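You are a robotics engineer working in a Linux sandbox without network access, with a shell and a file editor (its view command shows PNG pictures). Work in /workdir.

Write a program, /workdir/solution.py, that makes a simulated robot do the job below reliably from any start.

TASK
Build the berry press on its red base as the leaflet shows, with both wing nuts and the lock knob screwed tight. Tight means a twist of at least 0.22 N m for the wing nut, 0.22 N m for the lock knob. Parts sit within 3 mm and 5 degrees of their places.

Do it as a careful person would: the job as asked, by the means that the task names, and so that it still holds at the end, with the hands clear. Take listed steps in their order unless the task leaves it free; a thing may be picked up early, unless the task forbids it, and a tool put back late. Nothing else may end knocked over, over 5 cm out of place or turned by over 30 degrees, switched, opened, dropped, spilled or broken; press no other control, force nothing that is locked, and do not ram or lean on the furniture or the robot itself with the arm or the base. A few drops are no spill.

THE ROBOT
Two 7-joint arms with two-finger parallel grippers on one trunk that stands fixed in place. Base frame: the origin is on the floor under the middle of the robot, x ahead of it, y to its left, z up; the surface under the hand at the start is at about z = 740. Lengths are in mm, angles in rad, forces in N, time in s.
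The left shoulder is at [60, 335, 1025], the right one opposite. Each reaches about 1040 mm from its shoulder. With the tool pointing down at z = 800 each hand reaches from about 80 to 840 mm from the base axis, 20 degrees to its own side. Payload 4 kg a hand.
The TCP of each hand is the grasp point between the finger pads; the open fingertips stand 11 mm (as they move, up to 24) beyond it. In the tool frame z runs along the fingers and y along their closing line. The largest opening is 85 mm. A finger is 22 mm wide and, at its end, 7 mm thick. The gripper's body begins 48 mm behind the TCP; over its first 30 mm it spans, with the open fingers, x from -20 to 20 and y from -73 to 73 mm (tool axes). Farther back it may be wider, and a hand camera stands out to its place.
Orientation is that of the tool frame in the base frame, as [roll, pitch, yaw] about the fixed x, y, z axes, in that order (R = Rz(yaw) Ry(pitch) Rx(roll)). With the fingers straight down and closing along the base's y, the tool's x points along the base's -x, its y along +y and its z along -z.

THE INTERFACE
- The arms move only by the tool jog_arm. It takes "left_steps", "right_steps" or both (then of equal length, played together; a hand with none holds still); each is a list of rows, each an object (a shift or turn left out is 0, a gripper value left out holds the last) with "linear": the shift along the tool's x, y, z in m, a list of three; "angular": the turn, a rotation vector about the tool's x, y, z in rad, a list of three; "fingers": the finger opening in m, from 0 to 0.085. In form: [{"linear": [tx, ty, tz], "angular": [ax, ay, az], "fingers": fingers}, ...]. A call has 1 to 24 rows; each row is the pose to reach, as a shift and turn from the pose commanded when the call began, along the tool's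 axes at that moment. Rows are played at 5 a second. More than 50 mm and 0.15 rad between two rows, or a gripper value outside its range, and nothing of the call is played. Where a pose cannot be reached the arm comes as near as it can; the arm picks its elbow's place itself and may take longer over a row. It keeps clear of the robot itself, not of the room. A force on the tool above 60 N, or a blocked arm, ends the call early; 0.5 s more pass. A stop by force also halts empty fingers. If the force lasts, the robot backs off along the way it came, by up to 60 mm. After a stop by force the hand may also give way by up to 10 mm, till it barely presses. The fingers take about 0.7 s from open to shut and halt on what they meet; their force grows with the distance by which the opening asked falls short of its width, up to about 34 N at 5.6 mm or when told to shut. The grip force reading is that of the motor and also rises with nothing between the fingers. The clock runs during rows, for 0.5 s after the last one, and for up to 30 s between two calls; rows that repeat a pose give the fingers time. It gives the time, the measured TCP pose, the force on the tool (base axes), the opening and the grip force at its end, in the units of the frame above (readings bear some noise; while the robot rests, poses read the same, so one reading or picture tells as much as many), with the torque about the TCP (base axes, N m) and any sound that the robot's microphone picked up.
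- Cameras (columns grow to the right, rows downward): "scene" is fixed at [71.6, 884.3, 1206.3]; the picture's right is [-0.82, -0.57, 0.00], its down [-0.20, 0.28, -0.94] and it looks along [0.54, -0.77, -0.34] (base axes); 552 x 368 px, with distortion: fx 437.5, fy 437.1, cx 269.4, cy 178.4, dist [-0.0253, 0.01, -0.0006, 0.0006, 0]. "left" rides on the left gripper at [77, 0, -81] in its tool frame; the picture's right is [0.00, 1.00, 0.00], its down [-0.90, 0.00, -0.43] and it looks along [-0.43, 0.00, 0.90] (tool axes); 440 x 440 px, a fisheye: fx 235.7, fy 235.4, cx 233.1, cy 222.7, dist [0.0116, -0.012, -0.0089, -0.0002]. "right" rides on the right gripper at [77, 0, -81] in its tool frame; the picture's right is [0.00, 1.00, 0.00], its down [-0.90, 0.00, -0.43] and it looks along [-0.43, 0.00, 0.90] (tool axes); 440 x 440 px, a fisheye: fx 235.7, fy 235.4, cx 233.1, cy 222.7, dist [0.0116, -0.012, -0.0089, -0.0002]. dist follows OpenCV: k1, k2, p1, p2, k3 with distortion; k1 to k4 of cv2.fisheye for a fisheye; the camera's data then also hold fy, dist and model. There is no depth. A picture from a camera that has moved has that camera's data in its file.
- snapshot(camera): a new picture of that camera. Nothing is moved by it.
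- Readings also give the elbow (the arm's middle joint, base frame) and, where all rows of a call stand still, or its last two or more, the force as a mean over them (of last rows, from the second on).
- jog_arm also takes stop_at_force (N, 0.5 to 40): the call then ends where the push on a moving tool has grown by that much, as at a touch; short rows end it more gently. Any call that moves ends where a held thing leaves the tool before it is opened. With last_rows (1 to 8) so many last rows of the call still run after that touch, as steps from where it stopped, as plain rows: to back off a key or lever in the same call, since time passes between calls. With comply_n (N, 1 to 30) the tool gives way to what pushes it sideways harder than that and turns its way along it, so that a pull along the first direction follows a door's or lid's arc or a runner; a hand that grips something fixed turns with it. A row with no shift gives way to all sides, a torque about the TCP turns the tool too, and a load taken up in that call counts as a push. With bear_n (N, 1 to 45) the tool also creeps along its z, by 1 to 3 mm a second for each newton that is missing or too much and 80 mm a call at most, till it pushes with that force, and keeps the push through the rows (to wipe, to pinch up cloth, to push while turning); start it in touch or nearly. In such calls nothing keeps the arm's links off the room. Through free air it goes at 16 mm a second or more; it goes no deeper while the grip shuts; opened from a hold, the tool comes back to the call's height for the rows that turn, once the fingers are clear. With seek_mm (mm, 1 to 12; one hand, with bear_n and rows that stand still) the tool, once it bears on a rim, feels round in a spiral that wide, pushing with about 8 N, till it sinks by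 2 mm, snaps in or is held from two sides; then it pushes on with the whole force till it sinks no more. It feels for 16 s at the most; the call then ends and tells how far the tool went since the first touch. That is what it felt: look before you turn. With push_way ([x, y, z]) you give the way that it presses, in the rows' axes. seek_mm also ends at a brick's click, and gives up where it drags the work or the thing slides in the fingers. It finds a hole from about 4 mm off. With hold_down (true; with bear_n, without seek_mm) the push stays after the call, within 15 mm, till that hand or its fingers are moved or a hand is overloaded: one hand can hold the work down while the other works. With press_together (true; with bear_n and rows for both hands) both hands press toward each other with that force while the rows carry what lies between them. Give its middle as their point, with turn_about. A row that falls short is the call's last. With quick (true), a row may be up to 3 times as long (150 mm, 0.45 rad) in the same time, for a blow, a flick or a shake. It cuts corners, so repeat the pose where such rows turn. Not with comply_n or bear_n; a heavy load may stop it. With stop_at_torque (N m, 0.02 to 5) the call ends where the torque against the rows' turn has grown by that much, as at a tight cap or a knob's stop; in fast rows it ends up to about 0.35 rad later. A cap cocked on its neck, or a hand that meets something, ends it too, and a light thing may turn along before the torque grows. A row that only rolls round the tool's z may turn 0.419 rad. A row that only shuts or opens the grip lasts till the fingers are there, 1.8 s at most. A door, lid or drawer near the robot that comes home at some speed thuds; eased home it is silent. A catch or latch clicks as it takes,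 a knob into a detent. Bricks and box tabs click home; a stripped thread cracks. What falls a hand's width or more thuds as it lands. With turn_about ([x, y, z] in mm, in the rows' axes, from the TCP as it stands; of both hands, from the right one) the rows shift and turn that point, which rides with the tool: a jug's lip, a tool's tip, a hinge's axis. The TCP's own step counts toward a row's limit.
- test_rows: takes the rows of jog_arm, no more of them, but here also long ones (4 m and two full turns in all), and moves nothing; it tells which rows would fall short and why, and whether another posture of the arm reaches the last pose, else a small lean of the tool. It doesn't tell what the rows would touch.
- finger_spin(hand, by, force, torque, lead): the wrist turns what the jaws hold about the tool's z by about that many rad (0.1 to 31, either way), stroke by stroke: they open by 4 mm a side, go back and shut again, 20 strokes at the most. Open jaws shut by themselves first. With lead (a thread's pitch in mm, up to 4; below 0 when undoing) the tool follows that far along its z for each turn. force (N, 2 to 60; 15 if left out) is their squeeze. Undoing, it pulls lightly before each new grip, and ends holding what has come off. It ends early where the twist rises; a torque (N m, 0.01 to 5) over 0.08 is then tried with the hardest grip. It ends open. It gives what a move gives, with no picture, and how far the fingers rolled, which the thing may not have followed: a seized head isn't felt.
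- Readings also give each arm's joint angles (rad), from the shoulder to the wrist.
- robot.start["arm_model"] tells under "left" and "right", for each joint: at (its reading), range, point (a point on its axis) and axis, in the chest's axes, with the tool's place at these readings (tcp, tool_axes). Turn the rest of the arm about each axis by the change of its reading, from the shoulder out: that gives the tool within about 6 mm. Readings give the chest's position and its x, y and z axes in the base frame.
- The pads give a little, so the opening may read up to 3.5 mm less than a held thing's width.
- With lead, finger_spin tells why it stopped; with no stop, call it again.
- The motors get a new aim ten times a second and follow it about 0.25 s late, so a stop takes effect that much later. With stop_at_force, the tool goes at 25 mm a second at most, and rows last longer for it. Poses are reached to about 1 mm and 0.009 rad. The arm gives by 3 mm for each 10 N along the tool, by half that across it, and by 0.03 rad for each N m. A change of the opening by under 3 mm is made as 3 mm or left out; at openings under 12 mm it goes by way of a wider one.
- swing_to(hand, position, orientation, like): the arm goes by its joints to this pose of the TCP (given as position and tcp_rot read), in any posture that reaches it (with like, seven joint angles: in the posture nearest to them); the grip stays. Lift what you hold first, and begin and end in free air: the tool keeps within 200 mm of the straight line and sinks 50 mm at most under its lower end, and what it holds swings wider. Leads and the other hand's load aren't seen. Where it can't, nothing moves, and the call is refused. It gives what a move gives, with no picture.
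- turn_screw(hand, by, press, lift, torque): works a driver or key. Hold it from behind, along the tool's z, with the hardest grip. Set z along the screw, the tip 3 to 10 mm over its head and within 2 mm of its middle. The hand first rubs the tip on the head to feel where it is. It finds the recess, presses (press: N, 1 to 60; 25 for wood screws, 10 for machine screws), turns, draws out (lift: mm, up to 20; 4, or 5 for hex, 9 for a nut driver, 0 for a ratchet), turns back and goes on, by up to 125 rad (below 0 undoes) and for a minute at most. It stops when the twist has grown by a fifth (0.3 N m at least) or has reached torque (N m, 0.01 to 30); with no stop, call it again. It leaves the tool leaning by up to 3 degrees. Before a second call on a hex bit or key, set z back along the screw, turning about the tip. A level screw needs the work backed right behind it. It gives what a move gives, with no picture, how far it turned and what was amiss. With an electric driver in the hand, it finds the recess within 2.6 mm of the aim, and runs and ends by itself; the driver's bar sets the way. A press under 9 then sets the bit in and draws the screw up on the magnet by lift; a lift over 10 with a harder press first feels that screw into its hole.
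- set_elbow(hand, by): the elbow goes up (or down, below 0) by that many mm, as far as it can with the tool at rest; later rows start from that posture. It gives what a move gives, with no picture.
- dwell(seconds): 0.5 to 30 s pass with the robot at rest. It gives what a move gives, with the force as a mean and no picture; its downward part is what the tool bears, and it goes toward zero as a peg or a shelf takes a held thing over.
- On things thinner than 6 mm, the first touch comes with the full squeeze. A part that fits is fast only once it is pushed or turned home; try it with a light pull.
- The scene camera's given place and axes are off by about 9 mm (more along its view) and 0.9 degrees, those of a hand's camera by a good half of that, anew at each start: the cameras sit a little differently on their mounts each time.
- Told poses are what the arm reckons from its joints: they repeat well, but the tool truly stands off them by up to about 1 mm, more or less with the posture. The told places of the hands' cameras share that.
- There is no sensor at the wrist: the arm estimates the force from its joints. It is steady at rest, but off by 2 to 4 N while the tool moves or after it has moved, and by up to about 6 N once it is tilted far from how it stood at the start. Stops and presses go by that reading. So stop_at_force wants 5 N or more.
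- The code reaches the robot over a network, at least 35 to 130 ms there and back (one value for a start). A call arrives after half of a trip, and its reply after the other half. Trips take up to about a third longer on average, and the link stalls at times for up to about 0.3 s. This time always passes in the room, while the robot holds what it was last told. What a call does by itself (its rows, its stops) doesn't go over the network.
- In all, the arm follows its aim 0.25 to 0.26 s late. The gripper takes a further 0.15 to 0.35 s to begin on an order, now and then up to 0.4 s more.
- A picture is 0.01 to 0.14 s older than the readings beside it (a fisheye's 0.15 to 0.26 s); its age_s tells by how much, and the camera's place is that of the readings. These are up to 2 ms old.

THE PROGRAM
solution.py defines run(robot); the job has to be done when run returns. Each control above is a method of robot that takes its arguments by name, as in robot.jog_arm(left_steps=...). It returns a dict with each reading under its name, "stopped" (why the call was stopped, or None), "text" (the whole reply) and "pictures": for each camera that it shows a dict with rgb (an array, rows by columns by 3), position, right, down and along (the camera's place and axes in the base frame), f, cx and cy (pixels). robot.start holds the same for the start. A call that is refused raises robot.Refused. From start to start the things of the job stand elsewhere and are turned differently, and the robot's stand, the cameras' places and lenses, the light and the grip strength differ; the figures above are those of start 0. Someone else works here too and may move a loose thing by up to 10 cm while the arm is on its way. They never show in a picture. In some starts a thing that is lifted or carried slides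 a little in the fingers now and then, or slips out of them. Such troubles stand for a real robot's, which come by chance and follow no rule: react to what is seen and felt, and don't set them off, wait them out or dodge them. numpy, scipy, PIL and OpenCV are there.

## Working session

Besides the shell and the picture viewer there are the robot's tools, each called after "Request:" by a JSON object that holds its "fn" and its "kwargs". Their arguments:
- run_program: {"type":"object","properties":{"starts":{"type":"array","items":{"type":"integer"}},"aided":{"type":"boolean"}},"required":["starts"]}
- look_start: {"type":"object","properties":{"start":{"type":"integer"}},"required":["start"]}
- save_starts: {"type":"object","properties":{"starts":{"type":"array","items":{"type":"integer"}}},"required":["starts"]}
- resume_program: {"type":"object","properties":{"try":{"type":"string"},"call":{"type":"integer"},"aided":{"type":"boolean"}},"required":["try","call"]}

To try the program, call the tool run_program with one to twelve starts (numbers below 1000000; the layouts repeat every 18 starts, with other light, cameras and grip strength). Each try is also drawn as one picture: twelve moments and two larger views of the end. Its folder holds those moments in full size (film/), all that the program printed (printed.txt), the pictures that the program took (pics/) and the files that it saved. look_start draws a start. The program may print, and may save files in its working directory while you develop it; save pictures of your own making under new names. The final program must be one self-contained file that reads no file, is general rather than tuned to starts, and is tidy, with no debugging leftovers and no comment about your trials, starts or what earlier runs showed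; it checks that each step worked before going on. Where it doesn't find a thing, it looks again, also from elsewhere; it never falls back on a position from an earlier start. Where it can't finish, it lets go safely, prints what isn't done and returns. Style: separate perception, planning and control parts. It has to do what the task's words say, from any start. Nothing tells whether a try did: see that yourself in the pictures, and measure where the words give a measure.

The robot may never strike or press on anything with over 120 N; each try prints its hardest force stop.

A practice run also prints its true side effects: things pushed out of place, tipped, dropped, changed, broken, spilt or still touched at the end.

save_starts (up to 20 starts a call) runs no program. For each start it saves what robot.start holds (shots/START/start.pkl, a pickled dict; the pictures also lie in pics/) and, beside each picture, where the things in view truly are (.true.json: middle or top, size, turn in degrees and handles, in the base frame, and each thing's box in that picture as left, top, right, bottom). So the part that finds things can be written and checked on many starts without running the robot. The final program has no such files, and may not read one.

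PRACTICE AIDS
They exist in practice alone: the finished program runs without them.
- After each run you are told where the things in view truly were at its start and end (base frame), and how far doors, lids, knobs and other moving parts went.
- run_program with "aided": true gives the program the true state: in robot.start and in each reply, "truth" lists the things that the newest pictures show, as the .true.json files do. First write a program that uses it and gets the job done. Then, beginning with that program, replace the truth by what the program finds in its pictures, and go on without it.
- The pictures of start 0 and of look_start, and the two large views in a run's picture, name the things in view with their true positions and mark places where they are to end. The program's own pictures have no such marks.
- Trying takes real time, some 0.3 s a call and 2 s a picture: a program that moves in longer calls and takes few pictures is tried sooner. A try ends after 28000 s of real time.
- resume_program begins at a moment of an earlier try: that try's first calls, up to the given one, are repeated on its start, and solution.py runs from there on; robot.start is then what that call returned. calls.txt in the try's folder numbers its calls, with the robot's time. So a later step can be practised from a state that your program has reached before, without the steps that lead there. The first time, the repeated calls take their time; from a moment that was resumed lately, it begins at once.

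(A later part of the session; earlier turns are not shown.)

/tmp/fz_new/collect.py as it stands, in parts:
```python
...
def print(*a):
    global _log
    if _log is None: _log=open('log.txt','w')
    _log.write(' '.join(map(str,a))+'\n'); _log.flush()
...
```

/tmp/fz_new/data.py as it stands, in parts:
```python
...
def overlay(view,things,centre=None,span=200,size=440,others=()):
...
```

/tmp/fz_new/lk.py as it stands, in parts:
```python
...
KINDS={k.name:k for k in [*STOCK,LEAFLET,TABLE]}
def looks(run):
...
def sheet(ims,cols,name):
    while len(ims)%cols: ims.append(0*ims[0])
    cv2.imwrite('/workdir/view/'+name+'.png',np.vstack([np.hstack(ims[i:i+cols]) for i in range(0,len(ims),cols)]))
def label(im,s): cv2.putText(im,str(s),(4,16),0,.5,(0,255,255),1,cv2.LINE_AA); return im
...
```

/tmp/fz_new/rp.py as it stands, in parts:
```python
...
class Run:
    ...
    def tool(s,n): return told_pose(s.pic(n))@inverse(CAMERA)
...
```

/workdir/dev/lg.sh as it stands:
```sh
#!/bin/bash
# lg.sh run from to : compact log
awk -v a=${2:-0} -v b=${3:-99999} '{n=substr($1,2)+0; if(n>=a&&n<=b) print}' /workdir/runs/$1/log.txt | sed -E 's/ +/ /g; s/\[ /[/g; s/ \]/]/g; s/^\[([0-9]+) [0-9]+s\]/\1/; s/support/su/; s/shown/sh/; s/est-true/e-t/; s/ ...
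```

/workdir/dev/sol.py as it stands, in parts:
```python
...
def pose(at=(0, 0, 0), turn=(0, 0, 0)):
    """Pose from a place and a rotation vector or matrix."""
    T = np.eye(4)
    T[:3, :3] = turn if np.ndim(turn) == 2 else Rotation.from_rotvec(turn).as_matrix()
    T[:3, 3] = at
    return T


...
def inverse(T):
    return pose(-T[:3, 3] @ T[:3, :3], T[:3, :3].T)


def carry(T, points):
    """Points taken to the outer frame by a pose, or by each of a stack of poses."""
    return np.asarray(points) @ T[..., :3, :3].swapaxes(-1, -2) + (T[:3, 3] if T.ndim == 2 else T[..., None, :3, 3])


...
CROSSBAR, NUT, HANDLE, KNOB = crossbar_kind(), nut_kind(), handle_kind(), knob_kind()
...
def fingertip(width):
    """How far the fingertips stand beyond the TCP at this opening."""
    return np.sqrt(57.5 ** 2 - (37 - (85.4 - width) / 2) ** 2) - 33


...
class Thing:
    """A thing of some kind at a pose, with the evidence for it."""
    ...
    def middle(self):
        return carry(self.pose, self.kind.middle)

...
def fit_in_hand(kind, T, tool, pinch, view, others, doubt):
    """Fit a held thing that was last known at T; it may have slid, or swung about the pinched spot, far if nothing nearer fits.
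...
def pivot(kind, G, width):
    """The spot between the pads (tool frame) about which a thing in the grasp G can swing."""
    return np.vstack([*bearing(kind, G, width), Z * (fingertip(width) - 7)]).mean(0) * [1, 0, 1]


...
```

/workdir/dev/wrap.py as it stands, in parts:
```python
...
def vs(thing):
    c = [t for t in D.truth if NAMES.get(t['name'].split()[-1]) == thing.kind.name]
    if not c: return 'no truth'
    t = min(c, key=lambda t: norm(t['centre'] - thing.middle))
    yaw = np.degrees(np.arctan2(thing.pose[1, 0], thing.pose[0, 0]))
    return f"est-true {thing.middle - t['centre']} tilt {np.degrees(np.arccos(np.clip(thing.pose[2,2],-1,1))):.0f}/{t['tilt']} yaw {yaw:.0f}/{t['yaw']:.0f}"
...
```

Request:
{"fn": "run_program", "kwargs": {"starts": [4032,4034,4035,4036,4037,4038,4039,4040,4042,4043,4048,4054]}}

```text
start 4032: the program ran to its end; ended at 1835 s after 1041 calls; force stops 0; side effects: none; picture: runs/025_start4032/film.png
truly, at the start (base frame, mm): berry press base middle [619.0, 12.0, 849.0], turned -88.0 degrees; oak stave middle [621.0, 186.0, 746.0], turned 109.0 degrees; oak stave middle [579.0, 440.0, 746.0], turned 46.0 degrees; oak stave middle [458.0, 90.0, 746.0], turned -40.0 degrees; oak stave middle [780.0, 59.0, 746.0], turned 141.0 degrees; oak stave middle [660.0, 478.0, 797.0], turned -85.0 degrees; oak stave middle [728.0, 406.0, 751.0], turned -90.0 degrees; oak stave middle [823.0, 217.0, 746.0], turned 47.0 degrees; oak stave middle [888.0, 409.0, 746.0], turned -43.0 degrees; basket hoop middle [514.0, 274.0, 751.0], turned -76.0 degrees; sieve sleeve middle [767.0, -182.0, 802.0], turned 173.0 degrees; wooden plunger middle [833.0, -309.0, 804.0], turned -80.0 degrees; press crossbar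 middle [516.0, -371.0, 789.0], turned 71.0 degrees; press handle middle [628.0, -238.0, 749.0], turned -82.0 degrees; wing nut middle [725.0, -383.0, 749.0], turned 160.0 degrees; wing nut middle [755.0, -456.0, 749.0], turned 52.0 degrees
truly, at the end (base frame, mm): berry press base middle [619.0, 12.0, 849.0], turned -88.0 degrees; oak stave middle [687.0, 13.0, 837.0], turned 1.0 degrees; oak stave middle [591.0, -29.0, 837.0], turned 47.0 degrees; oak stave middle [573.0, 10.0, 837.0], turned 2.0 degrees; oak stave middle [669.0, 53.0, 837.0], turned 47.0 degrees; oak stave middle [631.0, -45.0, 837.0], turned -88.0 degrees; oak stave middle [629.0, 69.0, 837.0], turned -88.0 degrees; oak stave middle [671.0, -27.0, 837.0], turned -43.0 degrees; oak stave middle [588.0, 51.0, 837.0], turned -43.0 degrees; basket hoop middle [630.0, 12.0, 886.0], turned 17.0 degrees; sieve sleeve middle [630.0, 12.0, 842.0], turned -163.0 degrees; wooden plunger middle [628.0, 12.0, 844.0], turned -53.0 degrees; press crossbar middle [630.0, 12.0, 963.0], turned -89.0 degrees; press handle middle [630.0, 12.0, 993.0], turned -89.0 degrees; wing nut middle [627.0, 118.0, 958.0], turned 88.0 degrees; wing nut middle [633.0, -94.0, 958.0], turned 47.0 degrees
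turns 6.2 | turns 6.2 | turns 6.6 | 1835s

start 4034: the program ran to its end; ended at 1776 s after 1014 calls; force stops 0; side effects: none; picture: runs/025_start4034/film.png
truly, at the start (base frame, mm): berry press base middle [614.0, 20.0, 849.0], turned -90.0 degrees; oak stave middle [419.0, 325.0, 746.0], turned -33.0 degrees; oak stave middle [489.0, 454.0, 746.0], turned -27.0 degrees; oak stave middle [406.0, 127.0, 746.0], turned -1.0 degrees; oak stave middle [592.0, 420.0, 746.0], turned 47.0 degrees; oak stave middle [831.0, 389.0, 746.0], turned 163.0 degrees; oak stave middle [625.0, 568.0, 746.0], turned 92.0 degrees; oak stave middle [475.0, 144.0, 746.0], turned -107.0 degrees; oak stave middle [493.0, 374.0, 746.0], turned -66.0 degrees; basket hoop middle [520.0, 270.0, 751.0], turned -90.0 degrees; sieve sleeve middle [783.0, -80.0, 802.0], turned 93.0 degrees; wooden plunger middle [763.0, -339.0, 804.0], turned 49.0 degrees; press crossbar middle [452.0, -395.0, 797.0], turned 92.0 degrees; press handle middle [620.0, -199.0, 749.0], turned -83.0 degrees; wing nut middle [613.0, -329.0, 749.0], turned 34.0 degrees; wing nut middle [541.0, -339.0, 749.0], turned -148.0 degrees
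truly, at the end (base frame, mm): berry press base middle [614.0, 20.0, 849.0], turned -90.0 degrees; oak stave middle [625.0, 77.0, 837.0], turned -90.0 degrees; oak stave middle [625.0, -37.0, 837.0], turned 90.0 degrees; oak stave middle [585.0, -21.0, 837.0], turned 45.0 degrees; oak stave middle [665.0, 60.0, 837.0], turned 45.0 degrees; oak stave middle [665.0, -21.0, 837.0], turned 135.0 degrees; oak stave middle [568.0, 20.0, 837.0], turned 180.0 degrees; oak stave middle [682.0, 20.0, 837.0], turned 0.0 degrees; oak stave middle [585.0, 60.0, 837.0], turned -45.0 degrees; basket hoop middle [624.0, 19.0, 886.0], turned 19.0 degrees; sieve sleeve middle [625.0, 20.0, 842.0], turned 103.0 degrees; wooden plunger middle [624.0, 19.0, 844.0], turned 80.0 degrees; press crossbar middle [626.0, 21.0, 963.0], turned -90.0 degrees; press handle middle [626.0, 21.0, 993.0], turned -90.0 degrees; wing nut middle [625.0, 126.0, 958.0], turned 86.0 degrees; wing nut middle [625.0, -86.0, 958.0], turned 76.0 degrees
turns 6.2 | turns 6.3 | turns 6.6 | 1776s

start 4035: the program ran to its end; ended at 1865 s after 1048 calls; force stops 0; side effects: none; picture: runs/025_start4035/film.png
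truly, at the start (base frame, mm): berry press base middle [613.0, -30.0, 849.0], turned -90.0 degrees; oak stave middle [604.0, 462.0, 746.0], turned 118.0 degrees; oak stave middle [490.0, 353.0, 746.0], turned 74.0 degrees; oak stave middle [439.0, 43.0, 746.0], turned 108.0 degrees; oak stave middle [850.0, 302.0, 746.0], turned 160.0 degrees; oak stave middle [754.0, 46.0, 746.0], turned -139.0 degrees; oak stave middle [659.0, 135.0, 751.0], turned 90.0 degrees; oak stave middle [740.0, -47.0, 746.0], turned -126.0 degrees; oak stave middle [487.0, -27.0, 746.0], turned 141.0 degrees; basket hoop middle [507.0, 198.0, 751.0], turned 90.0 degrees; sieve sleeve middle [869.0, -280.0, 802.0], turned -156.0 degrees; wooden plunger middle [720.0, -406.0, 804.0], turned -106.0 degrees; press crossbar middle [493.0, -312.0, 799.0], turned -88.0 degrees; press handle middle [582.0, -241.0, 749.0], turned -90.0 degrees; wing nut middle [700.0, -237.0, 749.0], turned -33.0 degrees; wing nut middle [640.0, -314.0, 749.0], turned -31.0 degrees
truly, at the end (base frame, mm): berry press base middle [614.0, -30.0, 849.0], turned -90.0 degrees; oak stave middle [584.0, -71.0, 837.0], turned 45.0 degrees; oak stave middle [625.0, 27.0, 837.0], turned -90.0 degrees; oak stave middle [665.0, 10.0, 837.0], turned 45.0 degrees; oak stave middle [625.0, -87.0, 837.0], turned 90.0 degrees; oak stave middle [585.0, 10.0, 837.0], turned -45.0 degrees; oak stave middle [568.0, -30.0, 837.0], turned 0.0 degrees; basket hoop middle [625.0, -30.0, 886.0], turned 121.0 degrees; sieve sleeve middle [625.0, -30.0, 842.0], turned -107.0 degrees; wooden plunger middle [627.0, -30.0, 844.0], turned -77.0 degrees; press crossbar middle [625.0, -29.0, 963.0], turned 90.0 degrees; press handle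 middle [625.0, -30.0, 993.0], turned -90.0 degrees; wing nut middle [625.0, -136.0, 958.0], turned 42.0 degrees; wing nut middle [625.0, 76.0, 958.0], turned 68.0 degrees; lock knob middle [625.0, -29.0, 1017.0], turned -25.0 degrees
turns 6.2 | turns 6.2 | turns 6.6 | 1865s

start 4036: the program ran to its end; ended at 2001 s after 1133 calls; force stops 0; side effects: none; picture: runs/025_start4036/film.png
truly, at the start (base frame, mm): berry press base middle [659.0, -105.0, 849.0], turned -95.0 degrees; oak stave middle [656.0, 321.0, 746.0], turned 141.0 degrees; oak stave middle [439.0, 24.0, 746.0], turned -56.0 degrees; oak stave middle [488.0, 403.0, 746.0], turned -138.0 degrees; oak stave middle [755.0, 41.0, 746.0], turned -72.0 degrees; oak stave middle [584.0, 389.0, 746.0], turned -10.0 degrees; oak stave middle [832.0, 199.0, 746.0], turned 82.0 degrees; oak stave middle [771.0, 361.0, 746.0], turned -108.0 degrees; oak stave middle [696.0, 76.0, 746.0], turned 97.0 degrees; basket hoop middle [502.0, 182.0, 751.0], turned -89.0 degrees; sieve sleeve middle [643.0, -334.0, 802.0], turned 100.0 degrees; wooden plunger middle [557.0, -485.0, 804.0], turned -84.0 degrees; press crossbar middle [449.0, -269.0, 792.0], turned -80.0 degrees; press handle middle [554.0, -586.0, 749.0], turned -169.0 degrees; wing nut middle [546.0, -355.0, 749.0], turned -61.0 degrees; wing nut middle [781.0, -359.0, 749.0], turned -83.0 degrees
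truly, at the end (base frame, mm): berry press base middle [659.0, -105.0, 849.0], turned -95.0 degrees; oak stave middle [665.0, -162.0, 837.0], turned 85.0 degrees; oak stave middle [676.0, -49.0, 837.0], turned -95.0 degrees; oak stave middle [614.0, -100.0, 837.0], turned -6.0 degrees; oak stave middle [707.0, -149.0, 837.0], turned 130.0 degrees; oak stave middle [626.0, -142.0, 837.0], turned 40.0 degrees; oak stave middle [727.0, -111.0, 837.0], turned -6.0 degrees; oak stave middle [634.0, -62.0, 837.0], turned -50.0 degrees; oak stave middle [714.0, -70.0, 837.0], turned 40.0 degrees; basket hoop middle [672.0, -107.0, 886.0], turned -47.0 degrees; sieve sleeve middle [671.0, -106.0, 842.0], turned 171.0 degrees; wooden plunger middle [670.0, -106.0, 844.0], turned 171.0 degrees; press crossbar middle [671.0, -107.0, 963.0], turned 85.0 degrees; press handle middle [671.0, -107.0, 993.0], turned 85.0 degrees; wing nut middle [661.0, -211.0, 958.0], turned -25.0 degrees; wing nut middle [680.0, 0.0, 958.0], turned 36.0 degrees
plunger has swung in hand | plunger does not go in | plunger has swung in hand | turns 6.3 | turns 6.2 | handle has slipped out | turns 6.6 | 2001s

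start 4037: the program ran to its end; ended at 1786 s after 1044 calls; force stops 0; side effects: none; picture: runs/025_start4037/film.png
truly, at the start (base frame, mm): berry press base middle [574.0, -16.0, 849.0], turned 177.0 degrees; oak stave middle [699.0, 173.0, 746.0], turned 40.0 degrees; oak stave middle [744.0, 42.0, 746.0], turned 18.0 degrees; oak stave middle [632.0, 448.0, 746.0], turned -83.0 degrees; oak stave middle [876.0, 248.0, 746.0], turned 27.0 degrees; oak stave middle [583.0, 330.0, 760.0], turned 36.0 degrees; oak stave middle [723.0, 117.0, 746.0], turned -119.0 degrees; oak stave middle [618.0, 182.0, 746.0], turned 83.0 degrees; oak stave middle [746.0, -102.0, 746.0], turned 146.0 degrees; basket hoop middle [497.0, 269.0, 751.0], turned 171.0 degrees; sieve sleeve middle [762.0, -242.0, 802.0], turned 116.0 degrees; wooden plunger middle [666.0, -468.0, 804.0], turned -99.0 degrees; press crossbar middle [449.0, -275.0, 799.0], turned -82.0 degrees; press handle middle [631.0, -214.0, 749.0], turned -108.0 degrees; wing nut middle [655.0, -336.0, 749.0], turned 16.0 degrees; wing nut middle [536.0, -332.0, 749.0], turned 149.0 degrees
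truly, at the end (base frame, mm): berry press base middle [574.0, -16.0, 849.0], turned 177.0 degrees; oak stave middle [612.0, -70.0, 837.0], turned 132.0 degrees; oak stave middle [576.0, 29.0, 837.0], turned -92.0 degrees; oak stave middle [531.0, -66.0, 837.0], turned 42.0 degrees; oak stave middle [615.0, 10.0, 837.0], turned 42.0 degrees; oak stave middle [630.0, -31.0, 837.0], turned 177.0 degrees; oak stave middle [516.0, -25.0, 837.0], turned -3.0 degrees; oak stave middle [535.0, 14.0, 837.0], turned -48.0 degrees; oak stave middle [571.0, -85.0, 837.0], turned 87.0 degrees; basket hoop middle [574.0, -28.0, 886.0], turned 169.0 degrees; sieve sleeve middle [573.0, -28.0, 842.0], turned 129.0 degrees; wooden plunger middle [573.0, -27.0, 844.0], turned 96.0 degrees; press crossbar middle [573.0, -28.0, 963.0], turned 177.0 degrees; press handle middle [574.0, -28.0, 993.0], turned -3.0 degrees; wing nut middle [679.0, -33.0, 958.0], turned 132.0 degrees; wing nut middle [468.0, -23.0, 958.0], turned 150.0 degrees
turns 6.1 | turns 6.2 | turns 6.6 | 1786s

start 4038: the program ran to its end; ended at 1688 s after 992 calls; force stops 0; side effects: none; picture: runs/025_start4038/film.png
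truly, at the start (base frame, mm): berry press base middle [664.0, -64.0, 849.0], turned 15.0 degrees; oak stave middle [851.0, 290.0, 746.0], turned -44.0 degrees; oak stave middle [554.0, 164.0, 763.0], turned 6.0 degrees; oak stave middle [718.0, 372.0, 746.0], turned 138.0 degrees; oak stave middle [623.0, 320.0, 797.0], turned -93.0 degrees; oak stave middle [542.0, 457.0, 746.0], turned 56.0 degrees; oak stave middle [830.0, 160.0, 746.0], turned -80.0 degrees; oak stave middle [756.0, 341.0, 754.0], turned -44.0 degrees; oak stave middle [813.0, 179.0, 758.0], turned 95.0 degrees; basket hoop middle [521.0, 159.0, 751.0], turned -94.0 degrees; sieve sleeve middle [721.0, -288.0, 802.0], turned -167.0 degrees; wooden plunger middle [778.0, -413.0, 804.0], turned -163.0 degrees; press crossbar middle [459.0, -246.0, 793.0], turned -99.0 degrees; press handle middle [592.0, -300.0, 749.0], turned 108.0 degrees; wing nut middle [540.0, -493.0, 749.0], turned -14.0 degrees; wing nut middle [726.0, -500.0, 749.0], turned -1.0 degrees
truly, at the end (base frame, mm): berry press base middle [664.0, -64.0, 849.0], turned 15.0 degrees; oak stave middle [716.0, -38.0, 837.0], turned 15.0 degrees; oak stave middle [710.0, -81.0, 837.0], turned -30.0 degrees; oak stave middle [612.0, -24.0, 837.0], turned -30.0 degrees; oak stave middle [647.0, 3.0, 837.0], turned 104.0 degrees; oak stave middle [632.0, -102.0, 837.0], turned -121.0 degrees; oak stave middle [675.0, -108.0, 837.0], turned -75.0 degrees; oak stave middle [606.0, -67.0, 837.0], turned -165.0 degrees; oak stave middle [690.0, -3.0, 837.0], turned -120.0 degrees; basket hoop middle [660.0, -52.0, 886.0], turned -95.0 degrees; sieve sleeve middle [660.0, -53.0, 842.0], turned -163.0 degrees; wooden plunger middle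 [659.0, -53.0, 844.0], turned -135.0 degrees; press crossbar middle [660.0, -53.0, 963.0], turned -165.0 degrees; press handle middle [660.0, -54.0, 993.0], turned 15.0 degrees; wing nut middle [764.0, -26.0, 958.0], turned 91.0 degrees; wing nut middle [558.0, -79.0, 958.0], turned 143.0 degrees
turns 6.3 | turns 6.2 | turns 6.6 | 1688s

start 4039: the program ran to its end; ended at 2154 s after 1217 calls; force stops 0; side effects: none; picture: runs/025_start4039/film.png
truly, at the start (base frame, mm): berry press base middle [614.0, 70.0, 849.0], turned -90.0 degrees; oak stave middle [649.0, 521.0, 746.0], turned 120.0 degrees; oak stave middle [760.0, 219.0, 760.0], turned -67.0 degrees; oak stave middle [702.0, 509.0, 746.0], turned -55.0 degrees; oak stave middle [560.0, 416.0, 758.0], turned 88.0 degrees; oak stave middle [743.0, 228.0, 751.0], turned 113.0 degrees; oak stave middle [433.0, 185.0, 746.0], turned -11.0 degrees; oak stave middle [800.0, 49.0, 746.0], turned -159.0 degrees; oak stave middle [457.0, 549.0, 746.0], turned -155.0 degrees; basket hoop middle [512.0, 312.0, 751.0], turned -91.0 degrees; sieve sleeve middle [710.0, -144.0, 802.0], turned -11.0 degrees; wooden plunger middle [699.0, -288.0, 804.0], turned 122.0 degrees; press crossbar middle [518.0, -232.0, 799.0], turned -92.0 degrees; press handle middle [813.0, -186.0, 749.0], turned 81.0 degrees; wing nut middle [446.0, -27.0, 749.0], turned 166.0 degrees; wing nut middle [583.0, -196.0, 749.0], turned 115.0 degrees
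truly, at the end (base frame, mm): berry press base middle [614.0, 70.0, 849.0], turned -90.0 degrees; oak stave middle [568.0, 69.0, 837.0], turned 0.0 degrees; oak stave middle [625.0, 127.0, 837.0], turned 90.0 degrees; oak stave middle [666.0, 29.0, 837.0], turned 135.0 degrees; oak stave middle [585.0, 110.0, 837.0], turned -45.0 degrees; oak stave middle [585.0, 29.0, 837.0], turned 45.0 degrees; oak stave middle [625.0, 12.0, 837.0], turned 90.0 degrees; oak stave middle [683.0, 69.0, 837.0], turned 0.0 degrees; oak stave middle [666.0, 110.0, 837.0], turned 45.0 degrees; basket hoop middle [625.0, 70.0, 886.0], turned -134.0 degrees; sieve sleeve middle [625.0, 69.0, 842.0], turned -60.0 degrees; wooden plunger middle [625.0, 70.0, 844.0], turned 162.0 degrees; press crossbar middle [626.0, 70.0, 963.0], turned 90.0 degrees; press handle middle [626.0, 71.0, 993.0], turned 90.0 degrees; wing nut middle [625.0, 176.0, 958.0], turned 91.0 degrees; wing nut middle [625.0, -36.0, 958.0], turned 131.0 degrees
stave is not where it was | sleeve did not come up | sleeve did not come up | sleeve is not where it was | sleeve does not go in | sleeve does not go in | turns 6.2 | turns 6.2 | turns 6.6 | 2154s

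start 4040: the program ran to its end; ended at 1794 s after 1077 calls; force stops 0; side effects: none; picture: runs/025_start4040/film.png
truly, at the start (base frame, mm): berry press base middle [664.0, 70.0, 849.0], turned -90.0 degrees; oak stave middle [481.0, 499.0, 746.0], turned 61.0 degrees; oak stave middle [828.0, 488.0, 746.0], turned 157.0 degrees; oak stave middle [672.0, 330.0, 797.0], turned -161.0 degrees; oak stave middle [672.0, 241.0, 746.0], turned -96.0 degrees; oak stave middle [488.0, 424.0, 797.0], turned 45.0 degrees; oak stave middle [489.0, 175.0, 746.0], turned -130.0 degrees; oak stave middle [723.0, 515.0, 746.0], turned 94.0 degrees; oak stave middle [841.0, -82.0, 746.0], turned 151.0 degrees; basket hoop middle [570.0, 320.0, 751.0], turned -90.0 degrees; sieve sleeve middle [680.0, -158.0, 802.0], turned 19.0 degrees; wooden plunger middle [919.0, -238.0, 804.0], turned 157.0 degrees; press crossbar middle [717.0, -371.0, 789.0], turned 177.0 degrees; press handle middle [514.0, 17.0, 749.0], turned -73.0 degrees; wing nut middle [581.0, -147.0, 749.0], turned 94.0 degrees; wing nut middle [600.0, -294.0, 749.0], turned 146.0 degrees
truly, at the end (base frame, mm): berry press base middle [664.0, 70.0, 849.0], turned -90.0 degrees; oak stave middle [715.0, 29.0, 837.0], turned 135.0 degrees; oak stave middle [715.0, 110.0, 837.0], turned -135.0 degrees; oak stave middle [675.0, 13.0, 837.0], turned 90.0 degrees; oak stave middle [732.0, 70.0, 837.0], turned 0.0 degrees; oak stave middle [635.0, 110.0, 837.0], turned 135.0 degrees; oak stave middle [635.0, 30.0, 837.0], turned 45.0 degrees; oak stave middle [675.0, 127.0, 837.0], turned -90.0 degrees; oak stave middle [618.0, 70.0, 837.0], turned 0.0 degrees; basket hoop middle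 [675.0, 69.0, 886.0], turned -16.0 degrees; sieve sleeve middle [675.0, 70.0, 842.0], turned 40.0 degrees; wooden plunger middle [674.0, 70.0, 844.0], turned 176.0 degrees; press crossbar middle [675.0, 69.0, 963.0], turned -90.0 degrees; press handle middle [675.0, 70.0, 993.0], turned -90.0 degrees; wing nut middle [675.0, 176.0, 958.0], turned 24.0 degrees; wing nut middle [675.0, -36.0, 958.0], turned -90.0 degrees
halted on way (None) | stave did not come up | stave has slipped out | turns 6.3 | SLIP | turns 6.1 | turns 6.6 | 1794s

start 4042: the program ran to its end; ended at 1663 s after 1051 calls; force stops 0; side effects: none; picture: runs/025_start4042/film.png
truly, at the start (base frame, mm): berry press base middle [429.0, -514.0, 849.0], turned -43.0 degrees; oak stave middle [880.0, -241.0, 797.0], turned 127.0 degrees; oak stave middle [774.0, -272.0, 751.0], turned -70.0 degrees; oak stave middle [680.0, -91.0, 746.0], turned -29.0 degrees; oak stave middle [798.0, -506.0, 746.0], turned 103.0 degrees; oak stave middle [604.0, -348.0, 746.0], turned -96.0 degrees; oak stave middle [466.0, -332.0, 746.0], turned -29.0 degrees; oak stave middle [646.0, -563.0, 746.0], turned 93.0 degrees; oak stave middle [907.0, -383.0, 746.0], turned -127.0 degrees; basket hoop middle [577.0, -253.0, 751.0], turned 57.0 degrees; sieve sleeve middle [365.0, -716.0, 802.0], turned -157.0 degrees; wooden plunger middle [383.0, -903.0, 804.0], turned -144.0 degrees; press crossbar middle [125.0, -777.0, 755.0], turned -153.0 degrees; press handle middle [562.0, -673.0, 749.0], turned -171.0 degrees; wing nut middle [465.0, -810.0, 749.0], turned -63.0 degrees; wing nut middle [193.0, -893.0, 749.0], turned 169.0 degrees
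truly, at the end (base frame, mm): berry press base middle [429.0, -515.0, 849.0], turned -43.0 degrees; oak stave middle [478.0, -545.0, 837.0], turned 137.0 degrees; oak stave middle [493.0, -504.0, 837.0], turned -178.0 degrees; oak stave middle [439.0, -563.0, 837.0], turned 92.0 degrees; oak stave middle [476.0, -465.0, 837.0], turned -133.0 degrees; oak stave middle [380.0, -508.0, 837.0], turned -178.0 degrees; oak stave middle [398.0, -548.0, 837.0], turned 47.0 degrees; oak stave middle [435.0, -450.0, 837.0], turned -88.0 degrees; oak stave middle [395.0, -467.0, 837.0], turned 137.0 degrees; basket hoop middle [437.0, -506.0, 886.0], turned -2.0 degrees; sieve sleeve middle [438.0, -506.0, 842.0], turned 24.0 degrees; wooden plunger middle [437.0, -507.0, 844.0], turned -120.0 degrees; press crossbar middle [436.0, -506.0, 963.0], turned 137.0 degrees; press handle middle [562.0, -673.0, 749.0], turned -171.0 degrees; wing nut middle [514.0, -579.0, 958.0], turned 86.0 degrees; wing nut middle [196.0, -1050.0, 748.0], turned 150.0 degrees
STUCK a wing nut is nowhere to be seen
SLIP | turns 6.2 | wing nut is not where it was | 1663s

start 4043: the program ran to its end; ended at 1742 s after 1032 calls; force stops 0; side effects: none; picture: runs/025_start4043/film.png
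truly, at the start (base frame, mm): berry press base middle [675.0, -90.0, 849.0], turned -86.0 degrees; oak stave middle [615.0, 244.0, 746.0], turned -4.0 degrees; oak stave middle [620.0, 88.0, 746.0], turned -11.0 degrees; oak stave middle [859.0, 317.0, 746.0], turned 148.0 degrees; oak stave middle [579.0, 333.0, 746.0], turned -165.0 degrees; oak stave middle [477.0, 346.0, 746.0], turned -176.0 degrees; oak stave middle [472.0, 280.0, 746.0], turned 12.0 degrees; oak stave middle [786.0, 231.0, 768.0], turned 0.0 degrees; oak stave middle [657.0, 319.0, 752.0], turned -135.0 degrees; basket hoop middle [498.0, 161.0, 751.0], turned -5.0 degrees; sieve sleeve middle [789.0, -339.0, 802.0], turned -52.0 degrees; wooden plunger middle [556.0, -562.0, 804.0], turned -131.0 degrees; press crossbar middle [414.0, -413.0, 789.0], turned -93.0 degrees; press handle middle [531.0, -123.0, 749.0], turned 89.0 degrees; wing nut middle [400.0, -152.0, 749.0], turned -98.0 degrees; wing nut middle [635.0, -264.0, 749.0], turned 6.0 degrees
truly, at the end (base frame, mm): berry press base middle [675.0, -90.0, 849.0], turned -87.0 degrees; oak stave middle [649.0, -132.0, 837.0], turned 48.0 degrees; oak stave middle [644.0, -52.0, 837.0], turned -42.0 degrees; oak stave middle [683.0, -32.0, 837.0], turned -87.0 degrees; oak stave middle [630.0, -93.0, 837.0], turned -176.0 degrees; basket hoop middle [686.0, -90.0, 886.0], turned 28.0 degrees; sieve sleeve middle [686.0, -89.0, 842.0], turned -27.0 degrees; wooden plunger middle [687.0, -89.0, 844.0], turned -82.0 degrees; press crossbar middle [687.0, -89.0, 963.0], turned 93.0 degrees; press handle middle [687.0, -88.0, 993.0], turned 93.0 degrees; wing nut middle [680.0, 17.0, 958.0], turned 68.0 degrees; wing nut middle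 [693.0, -195.0, 958.0], turned 109.0 degrees; lock knob middle [687.0, -89.0, 1017.0], turned 18.0 degrees
stave is not where it was | turns 6.2 | turns 6.2 | turns 6.6 | 1742s

start 4048: the program ran to its end; ended at 1830 s after 1124 calls; force stops 0; side effects: none; picture: runs/025_start4048/film.png
truly, at the start (base frame, mm): berry press base middle [482.0, 465.0, 849.0], turned -104.0 degrees; oak stave middle [550.0, 803.0, 746.0], turned -166.0 degrees; oak stave middle [465.0, 924.0, 746.0], turned -24.0 degrees; oak stave middle [547.0, 644.0, 746.0], turned 96.0 degrees; oak stave middle [324.0, 933.0, 746.0], turned 99.0 degrees; oak stave middle [207.0, 831.0, 746.0], turned 143.0 degrees; oak stave middle [223.0, 517.0, 746.0], turned -173.0 degrees; oak stave middle [312.0, 609.0, 746.0], turned -103.0 degrees; oak stave middle [610.0, 661.0, 746.0], turned 146.0 degrees; basket hoop middle [110.0, 730.0, 751.0], turned 136.0 degrees; sieve sleeve middle [741.0, 384.0, 802.0], turned -30.0 degrees; wooden plunger middle [949.0, 391.0, 804.0], turned -65.0 degrees; press crossbar middle [654.0, 196.0, 792.0], turned 142.0 degrees; press handle middle [694.0, 286.0, 749.0], turned -61.0 degrees; wing nut middle [865.0, 129.0, 749.0], turned 147.0 degrees; wing nut middle [815.0, 218.0, 749.0], turned 64.0 degrees
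truly, at the end (base frame, mm): berry press base middle [482.0, 465.0, 849.0], turned -104.0 degrees; oak stave middle [542.0, 492.0, 837.0], turned 31.0 degrees; oak stave middle [507.0, 518.0, 837.0], turned 76.0 degrees; oak stave middle [464.0, 511.0, 837.0], turned -59.0 degrees; oak stave middle [523.0, 414.0, 837.0], turned 121.0 degrees; oak stave middle [480.0, 408.0, 837.0], turned 76.0 degrees; oak stave middle [549.0, 449.0, 837.0], turned -14.0 degrees; oak stave middle [445.0, 433.0, 837.0], turned 31.0 degrees; oak stave middle [438.0, 476.0, 837.0], turned -14.0 degrees; basket hoop middle [494.0, 462.0, 886.0], turned 3.0 degrees; sieve sleeve middle [494.0, 462.0, 842.0], turned -11.0 degrees; wooden plunger middle [495.0, 463.0, 844.0], turned -137.0 degrees; press crossbar middle [494.0, 462.0, 963.0], turned 76.0 degrees; press handle middle [494.0, 463.0, 993.0], turned 76.0 degrees; wing nut middle [468.0, 360.0, 958.0], turned 163.0 degrees; wing nut middle [519.0, 565.0, 958.0], turned 28.0 degrees
grasp of stave failed | turns 6.2 | turns 6.2 | turns 6.9 | 1830s

start 4054: the program ran to its end; ended at 1984 s after 1136 calls; force stops 0; side effects: none; picture: runs/025_start4054/film.png
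truly, at the start (base frame, mm): berry press base middle [659.0, -105.0, 849.0], turned -95.0 degrees; oak stave middle [656.0, 321.0, 746.0], turned 141.0 degrees; oak stave middle [439.0, 24.0, 746.0], turned -56.0 degrees; oak stave middle [488.0, 403.0, 746.0], turned -138.0 degrees; oak stave middle [755.0, 41.0, 746.0], turned -72.0 degrees; oak stave middle [584.0, 389.0, 746.0], turned -10.0 degrees; oak stave middle [832.0, 199.0, 746.0], turned 82.0 degrees; oak stave middle [771.0, 361.0, 746.0], turned -108.0 degrees; oak stave middle [696.0, 76.0, 746.0], turned 97.0 degrees; basket hoop middle [502.0, 182.0, 751.0], turned -89.0 degrees; sieve sleeve middle [643.0, -334.0, 802.0], turned 100.0 degrees; wooden plunger middle [557.0, -485.0, 804.0], turned -84.0 degrees; press crossbar middle [449.0, -269.0, 792.0], turned -80.0 degrees; press handle middle [554.0, -586.0, 749.0], turned -169.0 degrees; wing nut middle [546.0, -355.0, 749.0], turned -61.0 degrees; wing nut middle [781.0, -359.0, 749.0], turned -83.0 degrees
truly, at the end (base frame, mm): berry press base middle [659.0, -105.0, 849.0], turned -95.0 degrees; oak stave middle [715.0, -69.0, 837.0], turned 40.0 degrees; oak stave middle [614.0, -100.0, 837.0], turned -5.0 degrees; oak stave middle [727.0, -111.0, 837.0], turned -5.0 degrees; oak stave middle [707.0, -150.0, 837.0], turned -50.0 degrees; oak stave middle [634.0, -61.0, 837.0], turned -50.0 degrees; oak stave middle [626.0, -142.0, 837.0], turned -140.0 degrees; oak stave middle [676.0, -49.0, 837.0], turned -95.0 degrees; oak stave middle [665.0, -163.0, 837.0], turned 85.0 degrees; basket hoop middle [671.0, -106.0, 886.0], turned -49.0 degrees; sieve sleeve middle [670.0, -106.0, 842.0], turned 178.0 degrees; wooden plunger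 middle [671.0, -105.0, 844.0], turned -115.0 degrees; press crossbar middle [671.0, -105.0, 963.0], turned 84.0 degrees; press handle middle [671.0, -105.0, 993.0], turned 84.0 degrees; wing nut middle [661.0, -211.0, 958.0], turned 35.0 degrees; wing nut middle [680.0, 0.0, 958.0], turned 40.0 degrees
grasp of stave failed | plunger has swung in hand | turns 6.2 | turns 6.2 | turns 6.6 | 1984s
```

```bash
cd /workdir; sed -i 's/check_seated *= *lambda s, *arm, *t[a-z]*:/check_seated=lambda s,arm,thing,home:/' dev/dry.py; grep -n check_seated dev/*.py | cut -c1-200; n=$(grep "STATE wing" runs/025_start4042/log.txt | tail -1 | sed -E 's/^\[([0-9]+).*/\1/'); dev/lg.sh 025_start4042 $n | head -24 | cut -c1-130; for s in 4036 4054; do n=$(grep "STATE sleeve" runs/025_start$s/log.txt | sed -E 's/^\[([0-9]+).*/\1/'); m=$(grep "STATE plunger" runs/025_start$s/log.txt | sed -E 's/^\[([0-9]+).*/\1/'); dev/lg.sh 025_start$s $((n+1)) $m | sed 's/ no truth//' | cut -c1-120; done
```

```text
dev/dry.py:36:Job.check_seated=lambda s,arm,thing,home:None
dev/sol.py:2339:        self.check_seated(arm, thing, home)
dev/sol.py:2381:    def check_seated(self, arm, thing, home):
dev/x2.py:37:    _cs = Job.check_seated
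dev/x2.py:38:    Job.check_seated = lambda s, arm, t: (fit_on_seat(KNOB, t.pose, [arm.look()], s.room.without(t)), side_views(s, t.middle)) if t.kind is KNOB else _cs(s, arm, t)
751 press su 0.61 sh 0.57 moved [0.1 0.6 0.4] at [436.4 -505.8]
751 on thread score 0.58 sh 1.00 moved [0.5 0 -9.2] no truth
751 STATE wing nut cpu 80
751 SEARCH EVERYWHERE wing nut
781 missing {'wing nut': 1}
781 SEARCH NEAR [428.9 -513.9 849]
790 missing {'wing nut': 1}
790 SEARCH NEAR [738.8 -399.5 755.8]
799 missing {'wing nut': 1}
799 SEARCH EVERYWHERE wing nut
829 missing {}
829 SEARCH NEAR [196.5 -1049.2 749.2]
838 missing {}
838 FETCH wing nut at [196.2 -1049.7 749.2] right tilt 25 w 43.6 cost 14.6 direct False moves 2 [0 0 3]
842 MISHAP the wing nut is not where it was
844 SEARCH NEAR [196.2 -1049.7 749.2]
854 missing {'wing nut': 1}
854 SEARCH EVERYWHERE wing nut
885 missing {'wing nut': 1}
885 SEARCH NEAR [428.9 -513.9 849]
894 missing {'wing nut': 1}
894 SEARCH NEAR [738.8 -399.5 755.8]
903 missing {'wing nut': 1}
903 SEARCH EVERYWHERE wing nut
553 confirm moved 0.2 turn 0.0
563 in hand su 0.53 sh 0.90 moved [-2 0.5 3] turn [0.3 -0.4 0.1]
567 in hand su 0.64 sh 0.60 moved [-34 0.8 -17.6] turn [-0.9 -36.8 -0.5]
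567 press su 0.65 sh 0.35 moved [0.2 -0.7 -0.6] at [669.6 -106.1]
567 MISHAP the plunger has swung in the hand
572 in hand su 0.69 sh 0.64 moved [-0.7 -0.1 -0.7] turn [0 -0.3 0]
572 press su 0.53 sh 0.12 moved [0.1 0.4 -0.1] at [669.7 -105.7]
576 SEEK 4 
577 SEEK 4 
580 in hand su 0.60 sh 0.57 moved [0.2 0.1 0] turn [0.1 -0 0.1]
584 in hand su 0.60 sh 0.60 moved [0 -0 0] turn [0 0.1 0]
584 press su 0.53 sh 0.12 moved [0.2 -0.6 -0.2] at [669.9 -106.3]
588 SEEK 6 
591 in hand su 0.67 sh 0.61 moved [-2.2 -0.2 -5.9] turn [0.1 -5.2 0.1]
595 in hand su 0.74 sh 0.61 moved [1.2 -0.9 0.6] turn [0.6 1.2 0.8]
595 press su 0.46 sh 0.10 moved [0.1 0.2 -0.3] at [670 -106.1]
600 SEEK 8 it sank and bears again, or i
603 in hand su 0.17 sh 0.48 moved [0 0.1 0] turn [-0.1 -0.1 -0.1]
604 MISHAP the plunger does not go in
609 in hand su 0.59 sh 0.88 moved [68.8 2.2 20.1] turn [-2.3 74.4 -0.6]
609 press su 0.77 sh 0.10 moved [0.4 -0.3 -0.1] at [670.4 -106.4]
609 MISHAP the plunger has swung in the hand
614 in hand su 0.60 sh 0.86 moved [-1.3 0 -0.4] turn [-0.2 -0.3 0.1]
614 press su 0.62 sh 0.39 moved [-0.9 1.2 -0.2] at [669.4 -105.2]
621 in hand su 0.54 sh 0.31 moved [3.2 0.5 -2.2] turn [0.3 -0.8 -0.1]
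621 release at [666.7 -107.5 846.4] tool tilt 21 F [1.1, -1.2, -2.3]
627 on seat su 0.70 sh 0.44 views 1 misfit 0.34 moved [0.3 0.8 -0.8]
633 press su 0.54 sh 0.32 moved [0.5 -0.4 0.2] at [670 -105.6]
633 on seat su 0.69 sh 0.55 views 3 misfit 0.14 moved [-0.4 0.2 -0.2]
633 STATE plunger cpu 108
633 FETCH crossbar at [448.6 -268.8 793.1] right tilt 16 w 10 cost -0.6 direct True moves 2 [0 0 3]
606 confirm moved 0.4 turn 0.0
616 in hand su 0.49 sh 0.80 moved [-2.1 0.3 1.7] turn [0.1 0.5 0]
620 in hand su 0.61 sh 0.48 moved [-39.7 0.1 -26.1] turn [0.1 -46.2 0.2]
620 press su 0.69 sh 0.36 moved [0.3 -0.6 0.1] at [671.5 -104.4]
620 MISHAP the plunger has swung in the hand
621 SET DOWN
625 in hand su 0.76 sh 0.69 moved [24.4 0.9 22.3] turn [-0.6 31.4 -0.6]
627 release at [494.7 94 803.4] tool tilt 26 F [-0.1, 0.1, -1.0]
633 confirm moved 1.8 turn 0.0
633 FETCH plunger at [493.1 95.3 804] right tilt 12 w 31 cost -0.7 direct True moves 2 [0 0 3]
637 confirm moved 0.8 turn 0.0
647 in hand su 0.56 sh 0.87 moved [-0.3 -0.1 0.1] turn [0.9 0.3 0.2]
651 in hand su 0.52 sh 0.88 moved [0.1 0 -0.2] turn [-0.3 0.1 -0.1]
651 press su 0.71 sh 0.36 moved [-0.4 -0.6 0.2] at [671 -105]
658 in hand su 0.60 sh 0.66 moved [-0.1 -0.2 -0.1] turn [0.1 0 0]
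658 release at [671.1 -104.7 845.3] tool tilt 12 F [0.4, -0.9, -1.0]
664 on seat su 0.78 sh 1.00 views 1 misfit 0.22 moved [0.6 0.7 0.4]
664 STATE plunger cpu 104
664 FETCH crossbar at [450 -268.4 792.2] right tilt 16 w 10 cost -0.6 direct True moves 2 [0 0 3]
```

```bash
cd /workdir; dev/lg.sh 025_start4036 545 553 | cut -c1-130;  dev/lg.sh 025_start4054 596 606 | cut -c1-130; grep -E "wing nut|missing" runs/025_start4042/log.txt | head -12 | sed -E 's/ +/ /g' | cut -c1-140; cd dev; cat > r21.py <<'E'
from lk import *
ims=[]
for run,calls in (('025_start4036',(563,567,603,609)),('025_start4054',(616,620))):
  for L in [L for L in looks(run) if L['call'] in calls]:
    v=L['view']; kind=KINDS[L['load'][0]]; tool=L['tool']; T=tool@L['load'][1]; pinch=carry(tool,pivot(kind,inverse(L['load'][1]),L['load'][2]))
    t=fit_in_hand(kind,T,tool,pinch,v,L['things'],.4)
    print(L['call'],'tool',tool[:3,3],tool[:3,2],'plunger up',t.pose[:3,2],'tip in plunger',carry(inverse(t.pose)@tool,Z*fingertip(31)))
    ims.append(label(overlay(v,[t,Thing(kind,T)],size=330),L['call']))
for L in [L for L in looks('025_start4042') if L['call'] in (842,)]:
    n=[t for t in L['things'] if t.kind is NUT and t.middle[2]<800]
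    ims.append(label(overlay(L['view'],n,size=330),L['call'])); ims.append(overlay(L['view'],n,n[0].middle,100,330))
sheet(ims,4,'a')
E
python3 r21.py
```

```text
549 on seat su 0.85 sh 0.81 views 1 misfit 0.18 moved [-0.7 -0.7 -0] no truth
549 STATE sleeve cpu 101
549 FETCH plunger at [556.7 -484.2 804] right tilt 12 w 31 cost -0.7 direct True moves 2 [0 0 3]
553 confirm moved 0.2 turn 0.0 no truth
596 in hand su 0.70 sh 0.53 moved [-0.1 -0.2 0.1] turn [0.3 -0.2 -0] no truth
596 release at [671.1 -103.2 847.6] tool tilt 3 F [1.2, -0.2, -1.0]
602 on seat su 0.85 sh 0.75 views 1 misfit 0.34 moved [-0.9 -1.4 0.5] no truth
602 STATE sleeve cpu 100
602 FETCH plunger at [558.3 -484.1 804] right tilt 12 w 31 cost -0.7 direct True moves 2 [0 0 3]
606 confirm moved 0.4 turn 0.0 no truth
[49 64s] missing {}
[393 596s] missing {}
[414 634s] missing {}
[600 890s] FETCH wing nut at [ 193.1 -893. 749.2] right tilt 0 w 43.6 cost 3.5 direct True moves 2 [0. 0. 3.]
[625 926s] missing {'wing nut': 1}
[625 926s] FETCH wing nut at [ 464.6 -810. 749.2] right tilt 0 w 43.6 cost 3.5 direct True moves 2 [0. 0. 3.]
[751 1167s] STATE wing nut cpu 80
[751 1167s] SEARCH EVERYWHERE wing nut
[781 1203s] missing {'wing nut': 1}
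[790 1226s] missing {'wing nut': 1}
[799 1244s] missing {'wing nut': 1}
[799 1244s] SEARCH EVERYWHERE wing nut
563 tool [ 552.3 -483.2  937. ] [ 0.21 -0.05 -0.98] plunger up [-0.   -0.01  1.  ] tip in plunger [ -0.77   2.67 114.27]
567 tool [ 667.4 -105.4 1053.6] [ 0.2   0.08 -0.98] plunger up [0.54 0.27 0.8 ] tip in plunger [ -0.59   7.67 119.19]
603 tool [662.3 -96.7 908.2] [ 0.64 -0.48 -0.6 ] plunger up [ 0.   -0.01  1.  ] tip in plunger [ -0.61   9.21 117.27]
609 tool [ 660.9 -107.1 1050.2] [ 0.8   0.12 -0.59] plunger up [-0.96 -0.12  0.27] tip in plunger [ -0.9   -3.2  112.84]
616 tool [ 556.3 -483.7  930.4] [ 0.2  -0.06 -0.98] plunger up [ 0.   -0.01  1.  ] tip in plunger [ -0.5    3.48 104.83]
620 tool [ 672.7 -103.4 1047.6] [ 0.19  0.08 -0.98] plunger up [0.66 0.3  0.69] tip in plunger [ -0.66  15.92 116.17]
```

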